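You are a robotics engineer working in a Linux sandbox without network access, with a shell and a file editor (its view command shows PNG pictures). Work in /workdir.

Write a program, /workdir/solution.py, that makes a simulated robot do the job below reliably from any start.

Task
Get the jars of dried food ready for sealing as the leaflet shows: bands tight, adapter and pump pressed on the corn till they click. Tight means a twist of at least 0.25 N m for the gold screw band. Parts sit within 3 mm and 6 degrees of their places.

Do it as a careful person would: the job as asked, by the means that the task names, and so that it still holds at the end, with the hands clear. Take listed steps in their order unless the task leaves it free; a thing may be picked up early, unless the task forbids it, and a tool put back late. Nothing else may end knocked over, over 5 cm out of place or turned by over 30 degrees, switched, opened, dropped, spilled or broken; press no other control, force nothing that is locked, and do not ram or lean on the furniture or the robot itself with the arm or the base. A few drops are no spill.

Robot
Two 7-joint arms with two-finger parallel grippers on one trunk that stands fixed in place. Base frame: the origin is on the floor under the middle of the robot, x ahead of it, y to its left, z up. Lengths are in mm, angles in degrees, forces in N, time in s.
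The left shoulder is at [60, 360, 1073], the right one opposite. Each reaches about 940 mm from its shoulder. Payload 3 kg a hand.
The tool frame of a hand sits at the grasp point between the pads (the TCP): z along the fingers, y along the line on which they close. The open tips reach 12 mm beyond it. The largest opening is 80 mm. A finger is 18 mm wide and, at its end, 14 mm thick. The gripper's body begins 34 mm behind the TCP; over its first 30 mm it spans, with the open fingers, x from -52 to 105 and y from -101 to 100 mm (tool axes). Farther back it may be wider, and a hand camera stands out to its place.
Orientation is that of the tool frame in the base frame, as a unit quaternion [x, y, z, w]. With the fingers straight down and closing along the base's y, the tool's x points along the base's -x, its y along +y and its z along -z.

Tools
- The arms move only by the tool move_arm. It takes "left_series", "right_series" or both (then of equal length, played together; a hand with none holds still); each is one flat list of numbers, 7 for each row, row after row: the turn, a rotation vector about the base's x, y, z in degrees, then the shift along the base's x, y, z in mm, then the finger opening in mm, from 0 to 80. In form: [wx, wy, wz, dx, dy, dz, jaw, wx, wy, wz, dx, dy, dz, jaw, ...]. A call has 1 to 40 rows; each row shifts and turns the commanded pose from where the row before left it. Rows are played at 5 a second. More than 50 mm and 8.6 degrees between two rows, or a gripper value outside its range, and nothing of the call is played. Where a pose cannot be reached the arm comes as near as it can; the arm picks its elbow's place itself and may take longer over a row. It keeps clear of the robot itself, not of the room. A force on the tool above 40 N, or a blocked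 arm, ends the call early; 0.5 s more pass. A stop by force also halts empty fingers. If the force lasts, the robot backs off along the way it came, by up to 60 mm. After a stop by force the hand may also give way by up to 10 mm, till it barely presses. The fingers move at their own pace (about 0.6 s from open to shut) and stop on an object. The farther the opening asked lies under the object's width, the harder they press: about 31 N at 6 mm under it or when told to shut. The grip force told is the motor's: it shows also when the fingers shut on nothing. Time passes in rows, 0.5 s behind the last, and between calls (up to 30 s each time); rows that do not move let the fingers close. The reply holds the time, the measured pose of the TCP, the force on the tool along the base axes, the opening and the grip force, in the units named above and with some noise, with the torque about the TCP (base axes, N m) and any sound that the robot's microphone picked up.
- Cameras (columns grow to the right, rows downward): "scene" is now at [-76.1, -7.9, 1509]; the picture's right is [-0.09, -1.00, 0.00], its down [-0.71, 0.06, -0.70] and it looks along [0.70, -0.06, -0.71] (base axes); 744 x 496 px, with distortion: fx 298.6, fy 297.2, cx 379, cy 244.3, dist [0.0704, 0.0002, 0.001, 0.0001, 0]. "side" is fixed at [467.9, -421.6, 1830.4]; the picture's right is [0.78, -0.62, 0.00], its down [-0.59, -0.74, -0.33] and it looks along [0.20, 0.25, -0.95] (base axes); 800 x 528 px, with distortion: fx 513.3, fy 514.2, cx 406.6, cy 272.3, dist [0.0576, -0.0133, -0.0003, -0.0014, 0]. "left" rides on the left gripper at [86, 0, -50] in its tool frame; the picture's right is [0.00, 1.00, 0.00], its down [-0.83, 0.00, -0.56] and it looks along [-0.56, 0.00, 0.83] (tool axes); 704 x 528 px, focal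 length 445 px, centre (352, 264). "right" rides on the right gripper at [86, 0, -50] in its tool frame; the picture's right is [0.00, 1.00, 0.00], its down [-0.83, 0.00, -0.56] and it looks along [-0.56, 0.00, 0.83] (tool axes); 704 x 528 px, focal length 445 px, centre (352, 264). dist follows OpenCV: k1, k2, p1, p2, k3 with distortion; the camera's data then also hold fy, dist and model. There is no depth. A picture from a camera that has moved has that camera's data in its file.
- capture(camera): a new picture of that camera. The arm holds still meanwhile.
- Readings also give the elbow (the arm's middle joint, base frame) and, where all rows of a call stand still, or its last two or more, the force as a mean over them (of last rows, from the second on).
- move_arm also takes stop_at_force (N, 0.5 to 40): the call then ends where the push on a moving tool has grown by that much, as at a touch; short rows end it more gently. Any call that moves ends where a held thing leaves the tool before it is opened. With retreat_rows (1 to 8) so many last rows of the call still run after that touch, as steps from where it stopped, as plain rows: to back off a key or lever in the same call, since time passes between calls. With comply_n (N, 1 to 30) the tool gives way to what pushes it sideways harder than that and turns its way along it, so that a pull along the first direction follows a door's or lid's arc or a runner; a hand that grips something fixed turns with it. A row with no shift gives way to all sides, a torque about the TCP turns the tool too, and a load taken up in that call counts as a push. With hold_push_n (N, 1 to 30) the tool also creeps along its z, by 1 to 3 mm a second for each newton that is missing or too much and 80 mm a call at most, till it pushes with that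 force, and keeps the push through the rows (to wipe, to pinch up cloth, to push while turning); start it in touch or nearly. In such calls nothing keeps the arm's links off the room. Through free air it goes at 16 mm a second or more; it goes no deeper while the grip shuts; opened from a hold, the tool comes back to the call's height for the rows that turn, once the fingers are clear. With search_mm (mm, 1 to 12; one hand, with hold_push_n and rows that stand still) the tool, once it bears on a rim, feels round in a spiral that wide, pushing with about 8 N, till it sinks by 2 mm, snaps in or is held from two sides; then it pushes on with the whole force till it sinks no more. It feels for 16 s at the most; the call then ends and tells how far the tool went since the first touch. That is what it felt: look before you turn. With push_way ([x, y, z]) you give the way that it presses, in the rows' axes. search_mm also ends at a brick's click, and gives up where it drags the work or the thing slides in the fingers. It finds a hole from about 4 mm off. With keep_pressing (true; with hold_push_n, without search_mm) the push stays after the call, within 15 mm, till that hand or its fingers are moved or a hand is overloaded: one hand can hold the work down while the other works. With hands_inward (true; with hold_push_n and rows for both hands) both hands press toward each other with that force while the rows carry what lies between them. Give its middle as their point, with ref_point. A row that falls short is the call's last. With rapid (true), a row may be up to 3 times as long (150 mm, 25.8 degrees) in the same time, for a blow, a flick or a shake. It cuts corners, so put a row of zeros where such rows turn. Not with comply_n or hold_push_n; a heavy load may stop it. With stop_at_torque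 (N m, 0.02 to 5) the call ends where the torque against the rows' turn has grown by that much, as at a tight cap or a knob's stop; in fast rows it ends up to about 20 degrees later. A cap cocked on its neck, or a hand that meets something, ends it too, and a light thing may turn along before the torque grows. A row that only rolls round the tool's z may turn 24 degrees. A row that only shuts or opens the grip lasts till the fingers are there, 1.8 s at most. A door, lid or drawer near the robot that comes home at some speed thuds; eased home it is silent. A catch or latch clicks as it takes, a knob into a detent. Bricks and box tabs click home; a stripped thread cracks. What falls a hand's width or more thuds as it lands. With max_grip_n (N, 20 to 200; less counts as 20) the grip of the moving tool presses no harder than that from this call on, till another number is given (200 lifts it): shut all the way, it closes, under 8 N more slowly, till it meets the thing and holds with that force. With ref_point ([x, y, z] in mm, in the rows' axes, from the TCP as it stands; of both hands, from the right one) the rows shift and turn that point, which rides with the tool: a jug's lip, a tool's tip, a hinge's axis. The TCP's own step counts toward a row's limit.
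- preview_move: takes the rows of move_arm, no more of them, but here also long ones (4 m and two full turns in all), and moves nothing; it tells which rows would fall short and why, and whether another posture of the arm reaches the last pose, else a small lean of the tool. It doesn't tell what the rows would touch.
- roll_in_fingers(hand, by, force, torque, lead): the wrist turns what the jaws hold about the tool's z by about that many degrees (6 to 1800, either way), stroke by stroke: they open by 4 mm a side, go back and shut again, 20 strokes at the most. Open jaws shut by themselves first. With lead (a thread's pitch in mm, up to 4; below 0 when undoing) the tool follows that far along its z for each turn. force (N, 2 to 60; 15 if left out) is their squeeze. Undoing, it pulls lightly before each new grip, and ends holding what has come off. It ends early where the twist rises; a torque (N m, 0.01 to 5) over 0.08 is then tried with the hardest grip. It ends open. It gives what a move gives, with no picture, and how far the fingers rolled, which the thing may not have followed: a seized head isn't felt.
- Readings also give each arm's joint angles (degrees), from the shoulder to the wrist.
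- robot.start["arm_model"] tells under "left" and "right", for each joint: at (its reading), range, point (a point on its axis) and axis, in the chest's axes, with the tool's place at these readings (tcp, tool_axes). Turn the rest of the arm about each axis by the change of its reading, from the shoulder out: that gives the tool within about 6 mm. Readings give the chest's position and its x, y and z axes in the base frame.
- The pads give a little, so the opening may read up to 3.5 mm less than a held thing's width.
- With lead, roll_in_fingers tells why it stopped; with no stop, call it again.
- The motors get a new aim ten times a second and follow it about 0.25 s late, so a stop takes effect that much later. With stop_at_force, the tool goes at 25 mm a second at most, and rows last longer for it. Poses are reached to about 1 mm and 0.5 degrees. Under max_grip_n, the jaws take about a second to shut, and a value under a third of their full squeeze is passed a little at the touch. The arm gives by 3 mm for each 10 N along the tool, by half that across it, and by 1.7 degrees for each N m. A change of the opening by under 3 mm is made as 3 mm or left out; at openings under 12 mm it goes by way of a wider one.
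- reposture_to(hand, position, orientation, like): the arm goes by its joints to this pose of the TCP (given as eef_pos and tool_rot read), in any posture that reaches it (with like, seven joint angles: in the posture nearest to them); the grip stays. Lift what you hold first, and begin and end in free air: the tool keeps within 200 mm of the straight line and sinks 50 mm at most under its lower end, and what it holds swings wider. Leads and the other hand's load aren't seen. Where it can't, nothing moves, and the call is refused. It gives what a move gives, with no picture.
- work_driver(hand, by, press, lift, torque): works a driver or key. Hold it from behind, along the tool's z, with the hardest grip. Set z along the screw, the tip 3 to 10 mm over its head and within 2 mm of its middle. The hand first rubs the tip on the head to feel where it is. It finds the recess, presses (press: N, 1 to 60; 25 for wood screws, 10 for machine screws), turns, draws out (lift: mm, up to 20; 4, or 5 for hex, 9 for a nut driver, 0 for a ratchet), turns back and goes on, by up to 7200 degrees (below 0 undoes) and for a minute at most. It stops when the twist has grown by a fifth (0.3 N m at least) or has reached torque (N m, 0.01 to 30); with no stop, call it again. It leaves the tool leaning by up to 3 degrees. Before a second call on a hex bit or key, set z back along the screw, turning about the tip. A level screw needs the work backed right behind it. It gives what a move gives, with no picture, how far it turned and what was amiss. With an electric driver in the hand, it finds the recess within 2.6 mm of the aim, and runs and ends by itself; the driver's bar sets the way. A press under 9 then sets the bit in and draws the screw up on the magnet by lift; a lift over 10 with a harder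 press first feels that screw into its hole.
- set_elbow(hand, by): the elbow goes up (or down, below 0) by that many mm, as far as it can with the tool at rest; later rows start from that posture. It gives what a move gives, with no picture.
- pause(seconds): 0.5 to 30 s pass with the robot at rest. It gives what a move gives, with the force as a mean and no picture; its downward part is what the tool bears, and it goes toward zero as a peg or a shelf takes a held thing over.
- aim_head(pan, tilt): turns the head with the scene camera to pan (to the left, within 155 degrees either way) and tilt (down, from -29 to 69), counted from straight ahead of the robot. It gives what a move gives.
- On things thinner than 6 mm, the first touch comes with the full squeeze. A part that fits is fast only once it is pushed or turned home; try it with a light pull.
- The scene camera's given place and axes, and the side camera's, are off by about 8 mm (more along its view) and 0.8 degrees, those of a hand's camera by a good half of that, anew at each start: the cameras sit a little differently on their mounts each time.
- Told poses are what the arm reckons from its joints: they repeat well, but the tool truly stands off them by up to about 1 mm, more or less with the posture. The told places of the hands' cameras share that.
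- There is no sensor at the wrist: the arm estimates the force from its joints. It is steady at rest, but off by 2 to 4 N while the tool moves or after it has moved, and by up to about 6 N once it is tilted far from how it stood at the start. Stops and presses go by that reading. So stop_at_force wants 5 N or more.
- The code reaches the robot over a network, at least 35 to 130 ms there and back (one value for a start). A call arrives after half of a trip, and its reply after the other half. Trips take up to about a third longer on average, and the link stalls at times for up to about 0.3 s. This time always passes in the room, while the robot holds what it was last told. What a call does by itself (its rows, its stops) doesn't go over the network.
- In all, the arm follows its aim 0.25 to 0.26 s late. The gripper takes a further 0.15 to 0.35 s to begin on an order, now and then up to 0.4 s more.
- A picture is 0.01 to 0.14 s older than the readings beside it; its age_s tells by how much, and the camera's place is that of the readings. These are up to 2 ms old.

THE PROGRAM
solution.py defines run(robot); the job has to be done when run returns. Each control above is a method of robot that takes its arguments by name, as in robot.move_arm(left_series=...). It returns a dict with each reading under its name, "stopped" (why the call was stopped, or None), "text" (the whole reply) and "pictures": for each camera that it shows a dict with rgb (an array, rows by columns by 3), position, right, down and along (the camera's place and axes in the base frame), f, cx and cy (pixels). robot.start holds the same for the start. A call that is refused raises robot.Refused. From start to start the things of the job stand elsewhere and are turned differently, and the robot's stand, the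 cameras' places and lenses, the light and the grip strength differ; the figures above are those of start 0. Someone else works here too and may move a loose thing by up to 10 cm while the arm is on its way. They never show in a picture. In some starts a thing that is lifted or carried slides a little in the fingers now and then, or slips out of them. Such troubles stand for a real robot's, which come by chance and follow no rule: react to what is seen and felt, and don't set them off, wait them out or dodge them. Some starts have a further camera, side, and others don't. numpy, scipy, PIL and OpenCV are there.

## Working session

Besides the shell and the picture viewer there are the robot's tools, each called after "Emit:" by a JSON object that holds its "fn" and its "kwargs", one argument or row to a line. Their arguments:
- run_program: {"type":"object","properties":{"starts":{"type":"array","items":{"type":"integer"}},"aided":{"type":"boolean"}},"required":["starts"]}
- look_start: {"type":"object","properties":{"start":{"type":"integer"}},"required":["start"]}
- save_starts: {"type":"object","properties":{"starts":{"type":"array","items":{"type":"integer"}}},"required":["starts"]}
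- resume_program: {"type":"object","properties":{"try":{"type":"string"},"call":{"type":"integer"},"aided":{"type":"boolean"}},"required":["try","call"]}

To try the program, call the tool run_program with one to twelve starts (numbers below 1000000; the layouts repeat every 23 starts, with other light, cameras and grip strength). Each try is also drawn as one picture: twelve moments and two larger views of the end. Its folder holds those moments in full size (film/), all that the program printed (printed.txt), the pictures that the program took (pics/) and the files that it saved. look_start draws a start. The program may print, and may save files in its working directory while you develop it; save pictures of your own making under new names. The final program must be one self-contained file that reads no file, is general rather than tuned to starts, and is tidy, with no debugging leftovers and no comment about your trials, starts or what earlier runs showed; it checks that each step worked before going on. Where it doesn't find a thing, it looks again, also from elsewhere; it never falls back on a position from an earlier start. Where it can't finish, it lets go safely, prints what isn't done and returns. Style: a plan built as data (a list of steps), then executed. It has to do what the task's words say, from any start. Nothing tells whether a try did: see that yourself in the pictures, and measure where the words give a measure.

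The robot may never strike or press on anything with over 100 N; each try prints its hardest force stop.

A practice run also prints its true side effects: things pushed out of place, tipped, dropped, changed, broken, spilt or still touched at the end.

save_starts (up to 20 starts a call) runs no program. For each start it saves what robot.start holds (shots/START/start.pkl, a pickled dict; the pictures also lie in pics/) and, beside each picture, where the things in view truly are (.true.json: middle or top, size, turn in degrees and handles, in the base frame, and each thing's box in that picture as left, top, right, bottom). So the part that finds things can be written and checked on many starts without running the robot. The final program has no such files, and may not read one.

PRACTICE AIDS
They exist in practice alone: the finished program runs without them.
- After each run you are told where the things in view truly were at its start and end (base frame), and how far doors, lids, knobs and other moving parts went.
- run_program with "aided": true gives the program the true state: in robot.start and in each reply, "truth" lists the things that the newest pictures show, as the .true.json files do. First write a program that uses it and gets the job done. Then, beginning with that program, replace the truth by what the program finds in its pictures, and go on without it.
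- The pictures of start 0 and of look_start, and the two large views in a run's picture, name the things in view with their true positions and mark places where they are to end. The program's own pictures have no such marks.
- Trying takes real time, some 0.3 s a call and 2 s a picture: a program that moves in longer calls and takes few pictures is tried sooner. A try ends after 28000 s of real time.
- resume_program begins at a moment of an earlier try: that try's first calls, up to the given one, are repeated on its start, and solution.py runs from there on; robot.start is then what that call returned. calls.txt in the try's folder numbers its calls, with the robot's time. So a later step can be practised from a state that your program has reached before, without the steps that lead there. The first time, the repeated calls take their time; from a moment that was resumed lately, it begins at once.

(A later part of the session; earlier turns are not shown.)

View /workdir/runs/079_start136/film.png

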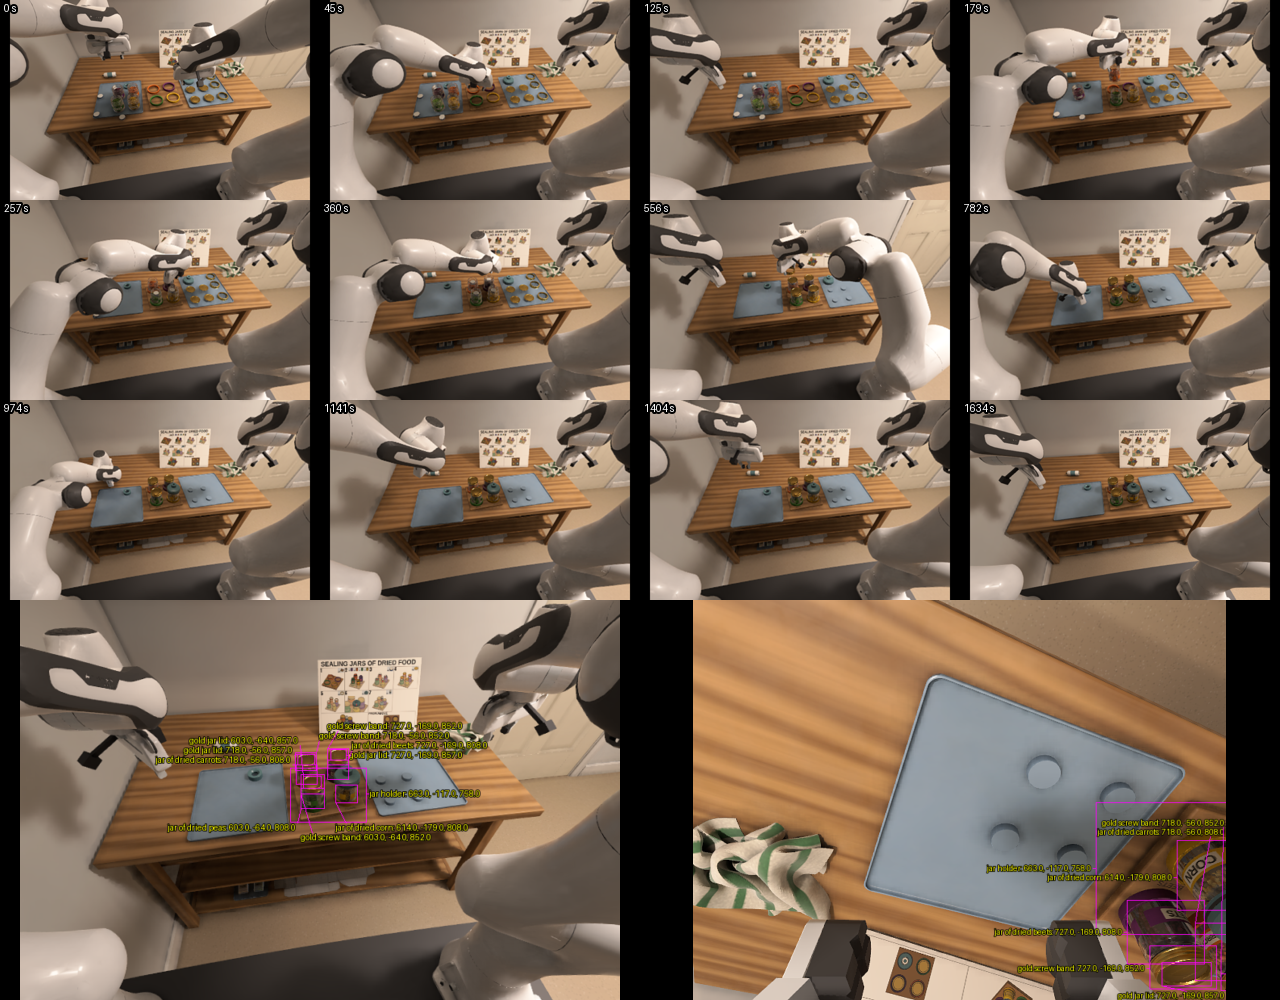

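```bash
cd /workdir && ls && ls dev | head -100
```

```text
dev
pics
runs
shots
solution.py
start0
a.png
ad.py
ad2.py
b.png
b122.py
bak042
bak046
bak050
bak057
bak079
base0.py
base1.py
cl.py
det.pkl
dr.py
ds.py
dy.py
e.py
e1.py
e2.py
e3.py
e4.py
e5.py
e6.py
e7.py
e8.py
ed.py
ends.py
ends_051.png
ends_052.png
ends_057.png
ends_079.png
ev.py
final_051.py
final_057.py
final_079.py
fl.pkl
fl.py
fl2.py
fp.py
ik.py
ld.py
leaf.png
lg.sh
lk.py
m2.py
mk.py
mont.py
p1.py
p2.py
p3.py
p4.py
pb.py
peek.py
peek2.py
ph.png
pl.py
se.py
side0.png
side12.png
side18.png
side6.png
sv.py
t.py
t1.py
t10.py
t11.py
t110.png
t12.py
t13.py
t14.py
t15.py
t16.py
t17.py
t18.py
t19.py
t2.py
t20.py
t21.py
t22.py
t23.py
t24.py
t3.py
t4.py
t5.py
t6.py
t7.py
t8.py
t9.py
tail.py
tile.py
tr.py
tw.py
tw2.py
tw3.py
tw4.py
ty.py
u.py
v0.py
x1.py
```

```bash
cd /workdir && cat dev/p3.py dev/p4.py
```

```text
# ---------------------------------------------------------------------------------------------
# What is on the table, and how to take it
# ---------------------------------------------------------------------------------------------

@dataclass(frozen=True)
class Hold:
    """How a part is held and brought to its seat."""
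    grips: tuple        # where on its axis the pads bear, and how far beyond the TCP: best first
    width: float        # what the jaws read on it
    opening: float      # of the jaws round it
    entry: float        # how far over its place it may first touch
    peek: tuple         # how far beyond and over its place the camera sees past it to the seat
    pitches: tuple = (0, -10, 10, -20, 20, -30, -40)
    squeeze: float = FULL_SQUEEZE


HOLDS = {
    **dict.fromkeys(FOODS, Hold(((92, 5),), 65.2, OPEN, 19, (20, 115))),
    "absorber": Hold(((12, 8), (12, 9.5)), 34.2, 46, 30, (0, 85)),
    "lid": Hold(((1.5, 7),), 66.2, OPEN, 8, (10, 65), squeeze=20),
    "band": Hold(((9, 5), (11, 6), (13, 7)), 71.7, OPEN, 16, (20, 75)),
    "adapter": Hold(((44, 4),), 33.2, 52, 20, (35, 85)),
    "pump": Hold((*product((80, 88, 60, 30), (3, 8)), (70, 9.5)), 39.3, 50, 10, (0, 22),
                 (45, 35, 55, 25, 75, -75, 90, -90, 105, -105, 120, -120)),
}
AWKWARD = 250.0         # from this cost on, a grasp is worth avoiding
RAKE = 30.0             # how far the pump is drawn nearer at a time
HOVER = 65.0            # how far short of a grasp the hand stops to look


class Scene:
    """What is known of the table. A stack is a ring of the holder and all that stands in it."""

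    def __init__(self):
        self.holder = None
        self.trays = []
        self.loose = []
        self.lid_stands = []
        self.snags = []     # where the fingertips were bound when a grasp failed
        self.stacks = {food: [Thing(food + " ring", (TABLE + BOARD) * UP)] for food in FOODS}

    def set_holder(self, holder):
        self.holder = holder
        for food in FOODS:
            self.set_stack(food, ring_of(holder, food).foot)

    def set_stack(self, food, middle):
        self.stacks[food] = [thing.over(middle) for thing in self.stacks[food]]

    def place(self, kind, food):
        """A part where it is to end."""
        return Thing(kind, self.stacks[food][0].at(LEVELS[kind]))

    def seat(self, food):
        """The part on which the next one is centred."""
        return [thing for thing in self.stacks[food] if thing.kind != "absorber"][-1]

    def placed(self):
        return sum(self.stacks.values(), [])

    def tray_near(self, point):
        return min(self.trays, key=lambda tray: apart(tray.middle, point))

    def note(self, thing):
        """Takes in a part that a look over the trays has shown. The stand of a lid is hidden
        under it at first, and looks like an absorber once it is bare."""
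        floor = self.floor(thing.foot)
        on_stand = any(apart(thing.foot, stand.foot) < 12 for stand in self.lid_stands)
        if thing.kind == "lid" and not on_stand and thing.foot[2] > floor[2] + LID_STAND / 2:
            self.lid_stands.append(Thing("lid stand", floor))
        if not (thing.kind == "absorber" and on_stand or any(map(thing.overlaps, self.placed()))):
            self.loose.append(thing)

    def ceiling(self):
        """A height at which nothing is in the way."""
        if not self.trays:
            return TABLE + 135
        return max(thing.skin()[:, 2].max() for thing in self.loose + self.placed()) + 15

    def floor(self, points):
        """These points, set down on the table, a tray or the holder's board."""
        points = np.array(points, float)
        points[..., 2] = TABLE
        for slab, level in [(tray, TRAY) for tray in self.trays] + [(self.holder, BOARD)]:
            points[..., 2] = np.where(slab.distance(points) < 0, TABLE + level, points[..., 2])
        return points

    def obstacles(self, thing):
        """Points on all that stands round a thing."""
        others = [other for other in self.loose + self.lid_stands + self.placed()
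                  if not other.overlaps(thing)]
        return np.concatenate([other.skin() for other in others + self.trays + [self.holder]]
                              + [tray.skin(7) for tray in self.trays])


@dataclass(frozen=True, eq=False)
class Grasp:
    """A way to take a thing or to set it down."""
    cost: float
    arm: Arm = None
    thing: Thing = None
    pose: Pose = None


NO_GRASP = Grasp(np.inf)


def cheapest(grasps):
    return min(grasps, key=lambda grasp: grasp.cost, default=NO_GRASP)


def load_for(kind, pitch, height, depth):
    """A part in the tool's frame, as it is meant to sit between the jaws."""
    axis = UP @ attitude(0, pitch)
    return Thing(kind, depth * UP - height * axis, axis)


def pose_for(load, thing, rotation):
    """The tool's pose, near to the given orientation, that makes the load lie as the thing does."""
    rotation = turn(swing(rotation @ load.axis, thing.axis)) @ rotation
    return Pose(thing.foot - rotation @ load.foot, rotation)


def peeking(pose, kind, aside=0.0):
    """From where the camera sees a seat, given the tool's pose with the part on that seat."""
    beyond, over = HOLDS[kind].peek
    return pose.shifted(at_height(pose.rotation @ [abs(aside) - beyond, aside, 0], over))


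class Site:
    """A thing, or the place for one, with what stands round it."""

    def __init__(self, scene, thing):
        self.thing = thing
        self.floor = scene.floor(thing.middle)[2]
        self.is_seat = scene.holder.distance(thing.middle) < 0
        self.leftward = thing.middle[1] - scene.holder.middle[1]
        self.snags = np.reshape(scene.snags, (-1, 1, 3))
        points = scene.obstacles(thing)
        self.points = points[np.linalg.norm(points[:, :2] - thing.middle[:2], axis=1) < 230]

    def approach(self, arm, load):
        """Of all the tool's poses round the thing's axis, the one with most room and reach."""
        thing, opening = self.thing, HOLDS[self.thing.kind].opening
        hand = corners(hand_boxes(opening)).reshape(-1, 3)
        first = pose_for(load, thing, attitude(0))
        crossing = (max(0, -self.leftward * arm.side) / 90) ** 4
        grasps = []
        for spin in range(0, 360, 10):
            pose = first.turned(spin * thing.axis, thing.foot)
            if lean_of(pose) > 60 or pose.to_base(hand)[:, 2].min() < self.floor + 1.2:
                continue
            before = peeking(pose, thing.kind) if self.is_seat else pose
            spare = min(arm.slack(pose), arm.slack(before.raised_to(TABLE + 220)))
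            room = clearance(pose, opening, self.points) if spare > 0 else 0
            if room > 1.2 and clearance(pose.backed(HOVER), opening, self.points) > 5:
                snagged = np.linalg.norm(self.snags - fingertips(pose, opening), axis=-1) < 12
                cost = (lean_of(pose) + 150 / room + 0.5 * max(0, 20 - spare)
                        + 0.03 * abs(arm.wrist(pose)[1]) + crossing + 40 * snagged.sum())
                grasps.append(Grasp(cost, arm, thing, pose))
        return cheapest(grasps)


def plan_grasp(scene, arms, things, place):
    """The best way to take one of these things so that it can be set down at a place."""
    hold, target = HOLDS[place.kind], Site(scene, place)
    sources = [Site(scene, thing) for thing in things]
    grasps = []
    for (rank, grip), pitch, arm in product(enumerate(hold.grips), hold.pitches, arms):
        load = load_for(place.kind, pitch, *grip)
        if clearance(Pose(np.zeros(3), np.eye(3)), OPEN, load.skin()) < 2:
            continue
        extra = 8 * rank + target.approach(arm, load).cost
        if extra < cheapest(grasps).cost:
            take = cheapest(site.approach(arm, load) for site in sources)
            grasps.append(replace(take, cost=take.cost + extra))
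    return cheapest(grasps)


def free_spots(scene, thing):
    """Ways to lay a thing down on the trays, with room round it and near to the holder."""
    points = scene.obstacles(thing)[::3, :2]
    lying = thing.kind == "pump"
    height = thing.shape.radius if lying else thing.shape.height / 2
    spots = []
    for tray in scene.trays:
        cells = np.array([tray.point(x, y) for x, y in product(range(-120, 121, 10), repeat=2)])
        room = np.linalg.norm(cells[:, None, :2] - points, axis=-1).min(1)
        far = np.linalg.norm(cells[:, :2] - [500, scene.holder.middle[1]], axis=1)
        best = (np.minimum(room, 90) - 0.1 * far).argmax()
        middle = at_height(cells[best], TABLE + TRAY + height)
        if room[best] > (thing.shape.height / 2 if lying else thing.shape.radius) + 8:
            spots += [Thing(thing.kind, middle - axis * thing.shape.height / 2, axis)
                      for axis in (heading(np.arange(0, 360, 30)) if lying else [UP])]
    return spots


def plan_relay(scene, arms, thing, food):
    """A grasp of a thing, and a free spot for it from which it is easy to take to its seat."""
    plans = [(NO_GRASP, None)]
    for arm in arms:
        spot = plan_grasp(scene, [arm], free_spots(scene, thing), scene.place(thing.kind, food))
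        if spot.arm:
            plans.append((plan_grasp(scene, arms, [thing], spot.thing), spot.thing))
    return min(plans, key=lambda plan: plan[0].cost)


def plan_rake(scene, arm, pump, way):
    """The pose and the opening in which the far fingertip hooks well behind a lying pump, with
    room to draw it along a way. A hand that is partly open reaches farther than a shut one."""
    def has_room(pose, opening):
        hand = pose.to_base(corners(hand_boxes(opening)))
        return ((hand - scene.floor(hand))[..., 2].min() > 3
                and clearance(pose, opening, points) > 2)

    points = Site(scene, pump).points
    for behind, lean, opening in product(range(16, 0, -2), range(10, 36, 4), range(36, 70, 6)):
        tip = pump.at(58) - behind * way + (pump.shape.radius - 1 - behind / 4) * UP
        poses = []
        for side in (1, -1):
            rotation = turn(lean * np.cross(UP, way)) @ attitude(bearing(way) + 90 * side)
            poses.append(Pose(tip - rotation @ [0, side * opening / 2, 12], rotation))
        for pose in sorted(poses, key=lambda pose: abs(arm.wrist(pose)[1])):
            if arm.slack(pose) > -3 and all(has_room(pose.shifted(by * way), opening)
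                                            for by in np.linspace(0, RAKE, 4)):
                return pose, opening
    return None


def strain(arm, holder, lean):
    """By how much an arm with its fingers at this lean is too short for the farthest ring."""
    top = max((ring_of(holder, food).at(190) for food in FOODS),
              key=lambda point: apart(point, arm.shoulder))
    return max(0, 10 - arm.slack(arm.posed(top, lean * unit(np.cross(top - arm.shoulder, UP)), 0)))


def plan_pull(scene, left, right):
    """The least shift of the holder between the trays that brings its rings within easy reach."""
    points = np.concatenate([thing.skin() for thing in scene.trays + scene.loose])
    front = max(tray.skin()[:, 0].min() for tray in scene.trays)
    gap = min(scene.holder.distance(points).min() - 1, 4)
    options = []
    for direction in range(156, 205, 2):
        for length in range(0, 250, 5):
            shift = length * heading(direction)
            holder = replace(scene.holder, middle=scene.holder.middle + shift)
            room = holder.distance(points).min()
            if length and (room < gap or holder.middle[0] < front + 65):
                break
            cost = 4 * strain(right, holder, 0) + strain(left, holder, 20) + 0.2 * length
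            options.append((cost - 0.3 * min(room, 12) * (length > 0), shift))
    return min(options, key=lambda option: option[0])[1]


# ---------------------------------------------------------------------------------------------
# The job
# ---------------------------------------------------------------------------------------------

TWIST = 0.35            # N m: what counts as tight, with room for the error of the reading
MOST_TWIST = 0.75       # N m: where a turn ends, to spare the thread
BAND_BEYOND = 0.6       # how far past the lid's middle, as the camera sees it, a band is aimed
PRESS_FITS = ("adapter", "pump")


class Job:
    """The robot at the table: one method for each kind of step."""

    def __init__(self, robot):
        self.left, self.right = self.arms = Arm(robot, "left"), Arm(robot, "right")
        self.scene = Scene()
        self.tray_homes = {}
        self.vantage = 0    # grows as a step keeps failing: close looks then come from elsewhere

    # -- getting about

    def park(self, arm):
        middle = self.scene.holder.middle[1] if self.scene.holder else -70
        home = arm.upright(np.array([530, middle + 440 * arm.side, TABLE + 300]))
        if np.linalg.norm(arm.pose.position - home.position) < 30:
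            return
        if not arm.needs_unrolling():
            arm.travel(home, self.scene.ceiling())
        if arm.needs_unrolling():
            arm.unroll(home, self.scene.ceiling())

    def go(self, arm, goal):
        """Takes an arm to a pose, with the other one out of its way."""
        self.park(self.left if arm is self.right else self.right)
        if abs(arm.joints[2]) > 45 and not arm.load:
            self.park(arm)
        arm.travel(goal, self.scene.ceiling())

    def look_at(self, arm, target, distance):
        self.go(arm, arm.viewpoint(target, distance))
        return arm.look()

    # -- getting to know the table

    def find_holder(self):
        for x, y in ((720, -60), (650, -220), (650, 120), (850, -60)):
            holder, match = find_holder(self.look_at(self.right, np.array([x, y, TABLE]), 400))
            if match > 0.45:
                self.scene.set_holder(holder)
                return
        raise Trouble("the holder is not to be seen")

    def calibrate(self, name):
        """Finds out how a hand's camera sits, by rolling the hand over a ring."""
        arm = getattr(self, name)
        rings = [ring_of(self.scene.holder, food).at(18.5) for food in FOODS]
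        ring = min(rings, key=lambda top: apart(top, arm.shoulder))
        stations = [(ring, 110, roll) for roll in (-120, 0, 120)]
        stations += [(np.mean(rings, axis=0), 200, roll) for roll in (120, 0, -120)]
        views = []
        for station in stations:
            self.go(arm, arm.pointing(*station))
            views.append(arm.look())
        arm.cast = colour_cast([view.picture for view in views])
        mount, holder, count, error = calibrate(views, self.scene.holder)
        if count < 8 or error > 0.8:
            raise Trouble("the rings do not fit together")
        arm.mount = mount
        self.scene.set_holder(holder)

    def survey(self, arm, thorough):
        """Looks over an arm's half of the table for its tray and the loose parts."""
        scene = self.scene
        middle = scene.holder.middle[1]
< truncated lines 331-536 >
                self.go(arm, plan.pose.shifted(15 * UP))
                arm.feel(6, plan.pose.shifted(-(2 + rise) * UP))
                self.scene.loose.append(plan.thing.over(plan.thing.foot, -rise))
                arm.release(HOLDS[plan.thing.kind].opening)
                return
        raise Trouble(f"there is no room to set the {arm.load.kind} down")

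    def bring(self, kind, food):
        """Brings a part to just over its seat. Returns the arm and the tool's pose at the end."""
        hold = HOLDS[kind]
        plan = self.fetch(kind, food)
        arm = plan.arm
        aside = max((peeking(plan.pose, kind, by) for by in (60, -60)), key=arm.slack)
        for peek in (peeking(plan.pose, kind), aside):
            self.go(arm, peek)
            view = arm.look()
            arm.find_load(view)
            if sight(view, self.scene.seat(food)):
                break
        self.find_seat(view, food)
        pose = pose_for(arm.load, self.scene.place(kind, food), plan.pose.rotation)
        arm.move(pose.shifted(hold.peek[1] * UP), pose.shifted((hold.entry + 6) * UP), stride=25)
        self.left.clicks = self.right.clicks = 0
        return arm, pose

    def clicked(self):
        """Whether there has been a click since the last part was brought."""
        return any(arm.clicks for arm in self.arms)

    def leave(self, arm, food, opening):
        self.scene.stacks[food].append(self.scene.place(arm.load.kind, food))
        arm.release(opening)

    # -- looking at a stack

    def handier_arm(self, food):
        """The right arm, unless it is too short to work upright on a stack, or the left one is
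        there already and can do it."""
        top = self.scene.place("lid", food).at(HOVER + 25)
        left, right = (arm.slack(arm.upright(top)) for arm in self.arms)
        is_there = left > 10 and apart(self.left.pose.position, top) < 60
        return self.left if is_there or right < min(left, 0) else self.right

    def look_down(self, arm, food):
        top = self.scene.seat(food).top
        if np.linalg.norm(arm.pose.to_tool(top) - HOVER * UP) > 35 or arm.jaw < 30:
            arm.jaw = OPEN
            self.go(arm, arm.pointing(top, HOVER + 10, 40 * self.vantage * (-1) ** self.vantage))
        return arm.look()

    def find_seat(self, view, food):
        """Measures where a stack stands. Returns its top part as the picture shows it."""
        seat = sight(view, self.scene.seat(food))
        if not seat:
            raise Trouble(f"the {self.scene.seat(food).kind} is not where it should be")
        self.scene.set_stack(food, seat.middle)
        return seat

    def find_on(self, kind, food):
        """A part on a stack, as a close look from one side or another shows it; else None."""
        arm, place = self.handier_arm(food), self.scene.place(kind, food)

        def shown_in(view):
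            if kind in ("band", "adapter"):
                return sight_collar(view, place)
            return sight(view, place, 13) or sight(view, place, 26)

        part = shown_in(self.look_down(arm, food))
        if part:
            return part
        roll = arm.wrist(arm.aim)[1]
        roll -= np.copysign(120, roll)
        self.go(arm, arm.pointing(self.scene.seat(food).top, HOVER + 10, roll))
        return shown_in(arm.look())

    def is_on(self, kind, food):
        """Whether an earlier attempt has left this part on the stack. Where there seem to be too
        many or too few of its kind, it may have fallen off or on, and a look decides."""
        stack, surplus = self.scene.stacks[food], self.census()[kind] - PARTS[kind]
        if any(arm.load for arm in self.arms):
            return False
        if stack[-1].kind == kind:
            if surplus > 0 and not self.find_on(kind, food):
                stack.pop()
        elif surplus < 0 and kind not in PRESS_FITS and self.find_on(kind, food):
            stack.append(self.scene.place(kind, food))
        return stack[-1].kind == kind

    # -- the leaflet's steps

    def lower(self, kind, food):
        arm, pose = self.bring(kind, food)
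        arm.probe(pose.shifted(-3 * UP), 3 + 0.75 * HOLDS[kind].entry, 1.5)
        self.leave(arm, food, OPEN)
        return arm, pose

    def stand_jar(self, food):
        arm = self.right if self.is_on(food, food) else self.lower(food, food)[0]
        self.find_seat(self.look_down(arm, food), food)

    def lay_absorber(self, food):
        """The fingers do not fit into a jar beside an absorber. So they let go of it at the rim,
        and then draw it to the middle under their tips."""
        if not self.is_on("absorber", food):
            arm, pose = self.bring("absorber", food)
            tips = pose.to_base(corners(finger_boxes(arm.width)))[..., 2].min()
            arm.feel(7, pose.shifted((self.scene.seat(food).at(99)[2] - tips) * UP))
            self.leave(arm, food, arm.width + 4.5)
        arm = self.handier_arm(food)
        for tolerance in (0.9, 0.9, 1.1, 1.4, 1.8, 2.2):
            view = self.look_down(arm, food)
            jar = self.find_seat(view, food)
            absorber = sight(view, self.scene.place("absorber", food), 13)
            if not absorber:
                raise Trouble("the absorber is not to be seen in the jar")
            way = at_height(jar.foot - absorber.foot, 0)
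            if np.linalg.norm(way) < tolerance:
                return
            touch = arm.upright(absorber.at(28) + 0.3 * way)
            arm.set_jaws(0)
            arm.move(touch.backed(20))
            arm.feel(5, touch.backed(-3))
            if arm.pose.position[2] < touch.position[2] + 5:
                goal = arm.aim.shifted(way + 0.5 * unit(way))
                arm.push(4, [arm.aim] * 2 + arm.path(arm.aim, goal, 1.5))
            arm.move(arm.aim.backed(40))
        raise Trouble("the absorber does not stay in the middle")

    def lay_lid(self, food):
        """A lid that clings to a pad is stripped off on the jar's rim. One that then lies off the
        middle is laid on anew."""
        for _ in range(4):
            if self.is_on("lid", food):
                self.lift_lid(food)
            arm, pose = self.lower("lid", food)
            place = self.scene.seat(food)
            lid = sight(arm.look(), place)
            if not lid:
                arm.set_jaws(HOLDS["lid"].width + 7)
                arm.feel(20, pose.shifted(-12 * UP))
                arm.release(OPEN)
                lid = self.find_on("lid", food)
            if lid and apart(lid.foot, place.foot) < 1.8:
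                return
        raise Trouble("the lid does not stay in the middle")

    def lift_lid(self, food):
        """Takes a lid off its jar with the very ends of the fingers, clear of the neck."""
        lid, arm = self.find_on("lid", food), self.handier_arm(food)
        if not lid:
            raise Trouble("the lid is not to be seen on the jar")
        line = np.cross(UP, lid.foot - self.scene.seat(food).foot)
        self.take(Grasp(0, arm, lid, arm.across(lid.middle + 9.5 * UP, line)))
        self.scene.stacks[food].pop()

    def set_band(self, food):
        """A band is let go as soon as it is over the lid, so that it drops on the thread without
        jolting the jar. One that tips in the fingers has caught on the lid with its high side:
        it is eased that way and levelled."""
        arm, pose = self.bring("band", food)
        arm.probe(pose.shifted(10 * UP - BAND_BEYOND * pose.rotation[:, 0]), 2, 0.8)
        for _ in range(4):
            arm.find_load(arm.look())
            band = arm.pose.carrying(arm.load)
            if band.tilt < 3.5:
                self.leave(arm, food, OPEN)
                return
            eased = arm.aim.shifted(UP - 1.2 * unit(at_height(band.axis, 0)))
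            level = eased.turned(swing(band.axis, UP), band.middle).shifted(-UP)
            if np.linalg.norm(turn_between(pose.rotation, level.rotation)) > 18:
                break
            arm.feel(8, eased, level.raised_to(pose.position[2] + 9))
        raise Trouble("the band catches on the lid")

    def run_band_down(self, food):
        """Gets a band on its thread, and turns it lightly till it is home. One that is cocked or
        rests on the lid is taken off again."""
        scene, turned = self.scene, False
        for _ in range(7):
            if not self.is_on("band", food):
                self.set_band(food)
            band, place = self.find_on("band", food), scene.place("band", food)
            if not band:
                raise Trouble("the band is not to be seen on the jar")
            arm, rise = self.handier_arm(food), band.middle[2] - place.middle[2]
            if band.tilt > min(COCKED) / 3 or rise > 2.5 * THREAD:
                self.take(plan_grasp(scene, [arm], [band], place))
                scene.stacks[food].pop()
            elif rise > THREAD / 2 or not turned:
                self.twist(arm, place.over(band.middle, rise), 270, 8)
                turned = True
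            else:
                scene.set_stack(food, band.middle)
                return
        raise Trouble("the band does not take the thread")

    def screw_band(self, food):
        """For the last of the way the jar is pressed down and braced against its ring, or it
        would turn along too soon."""
        self.run_band_down(food)
        arm, band = self.handier_arm(food), self.scene.seat(food)
        if not any(self.twist(arm, band, 30, 24, brace) > TWIST for brace in (6, 7, 8, 10, 12)):
            raise Trouble("the band does not get tight")
        top = arm.upright(band.at(29))
        arm.set_jaws(56)
        arm.move(top.backed(2 * THREAD))
        arm.feel(8, top.backed(-3))
        proud = arm.pose.position[2] - top.position[2]
        arm.move(top.backed(HOVER))
        if proud > THREAD / 2:
            self.twist(arm, band, -100, 24, 7)
            raise Trouble("the band jammed before it was home")

    def twist(self, arm, band, angle, force, brace=0):
        """Presses a band down and turns it clockwise. Returns the twist that it took in the end.
        The jaws shut along the way of a brace, for across it the band would slide out of them."""
        point = band.at(13)
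        inward = unit(at_height(self.scene.holder.middle - band.foot, 0))
        halfway = arm.across(point, inward) if brace else arm.upright(point)
        start = halfway.turned(angle / 2 * UP, point)
        arm.jaw = OPEN
        arm.move(start.backed(HOVER))
        arm.grip(start, HOLDS["band"].width)
        idle = arm.torque[2]
        strokes = [start] * 7 + [start.turned(-share * angle * UP, start.position)
                                 for share in np.linspace(0, 1, 6 + abs(angle) // 10)]
        twist = arm.push(force, strokes, brace * inward, stop_at_torque=MOST_TWIST)
        arm.give_way()
        arm.set_jaws(OPEN)
        idle = (idle + arm.torque[2]) / 2
        arm.move(arm.aim.backed(HOVER), stride=20)
        return twist - idle

    def set_adapter(self, food):
        """The adapter is let go just over the lid, so that it finds its seat by itself: held, it
        would jolt the jar and shift the absorber. Then it is gripped anew."""
        hold = HOLDS["adapter"]
        arm, pose = self.bring("adapter", food)
        arm.feel(6, pose.shifted(hold.entry * UP))
        self.scene.stacks[food].append(self.scene.place("adapter", food))
        arm.let_go(hold.opening)
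        arm.grip(pose.shifted(8 * UP), hold.width)
        return arm

    def set_pump(self, food):
        arm, pose = self.bring("pump", food)
        arm.probe(pose.shifted(3 * UP), 3, 1.8)
        self.scene.stacks[food].append(self.scene.place("pump", food))
        return arm

    def press_on(self, kind, food):
        """A part that has not clicked is let go all the same, for it would lift the jar. The next
        attempt grips it afresh where it sits."""
        if not self.is_on(kind, food):
            self.push_home(self.set_pump(food) if kind == "pump" else self.set_adapter(food), food)
        elif not self.clicked():
            place = self.scene.seat(food)
            part = self.find_on(kind, food) or place
            self.push_home(self.take(plan_grasp(self.scene, self.arms, [part], place)), food)
        else:
            self.find_seat(self.look_down(self.right, food), food)
        if not self.clicked():
            raise Trouble(f"the {kind} did not click")

    def push_home(self, arm, food):
        """Presses the top part of a stack harder and harder till it clicks, and lets go of it."""
        for force in (20, 25, 30, 30):
            if not self.clicked():
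                arm.push(force)
        arm.release(HOLDS[self.scene.seat(food).kind].opening)
        self.find_seat(arm.look(), food)

    def stand_back(self):
        """Sets down what a hand still holds, and takes both hands clear."""
        for arm in self.arms:
            if arm.load:
                self.set_aside(arm, free_spots(self.scene, arm.pose.carrying(arm.load)))
            self.park(arm)


@dataclass(frozen=True)
class Step:
    title: str
    action: object
    arguments: tuple = ()


ATTEMPTS = 8
PLAN = [
    Step("find the holder", Job.find_holder),
    Step("calibrate the right camera", Job.calibrate, ("right",)),
    Step("calibrate the left camera", Job.calibrate, ("left",)),
    Step("look over the trays", Job.take_stock),
    Step("bring the holder within reach", Job.draw_holder_near),
    *[Step(f"stand the {food} in the holder", Job.stand_jar, (food,)) for food in FOODS],
    *[Step(f"lay an absorber on the {food}", Job.lay_absorber, (food,)) for food in FOODS],
    *[Step(f"lay a lid on the {food}", Job.lay_lid, (food,)) for food in FOODS],
    *[Step(f"screw a band on the {food}", Job.screw_band, (food,))
      for food in FOODS if food != "corn"],
    Step("press the adapter on the corn", Job.press_on, ("adapter", "corn")),
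    Step("press the pump into the adapter", Job.press_on, ("pump", "corn")),
]
TIDY_UP = [
    Step("push the trays back", Job.return_trays),
    Step("take the hands clear", Job.stand_back),
]


def attempt(job, step, refused):
    """Carries out a step, several times if need be. Tells whether it worked."""
    for number in range(ATTEMPTS):
        job.vantage = number // 2
        try:
            if number:
                job.recover()
            step.action(job, *step.arguments)
            return True
        except (Trouble, refused) as trouble:
            print(f"{step.title}: {trouble}")
    return False


def run(robot):
    """Follows the plan up to the first step that cannot be done, and tidies up in any case."""
    job = Job(robot)
    undone = list(dropwhile(lambda step: attempt(job, step, robot.Refused), PLAN))
    undone += [step for step in TIDY_UP if not attempt(job, step, robot.Refused)]
    if undone:
        print("Not done: " + "; ".join(step.title for step in undone))
    else:
        print("The jars are ready for sealing.")
```

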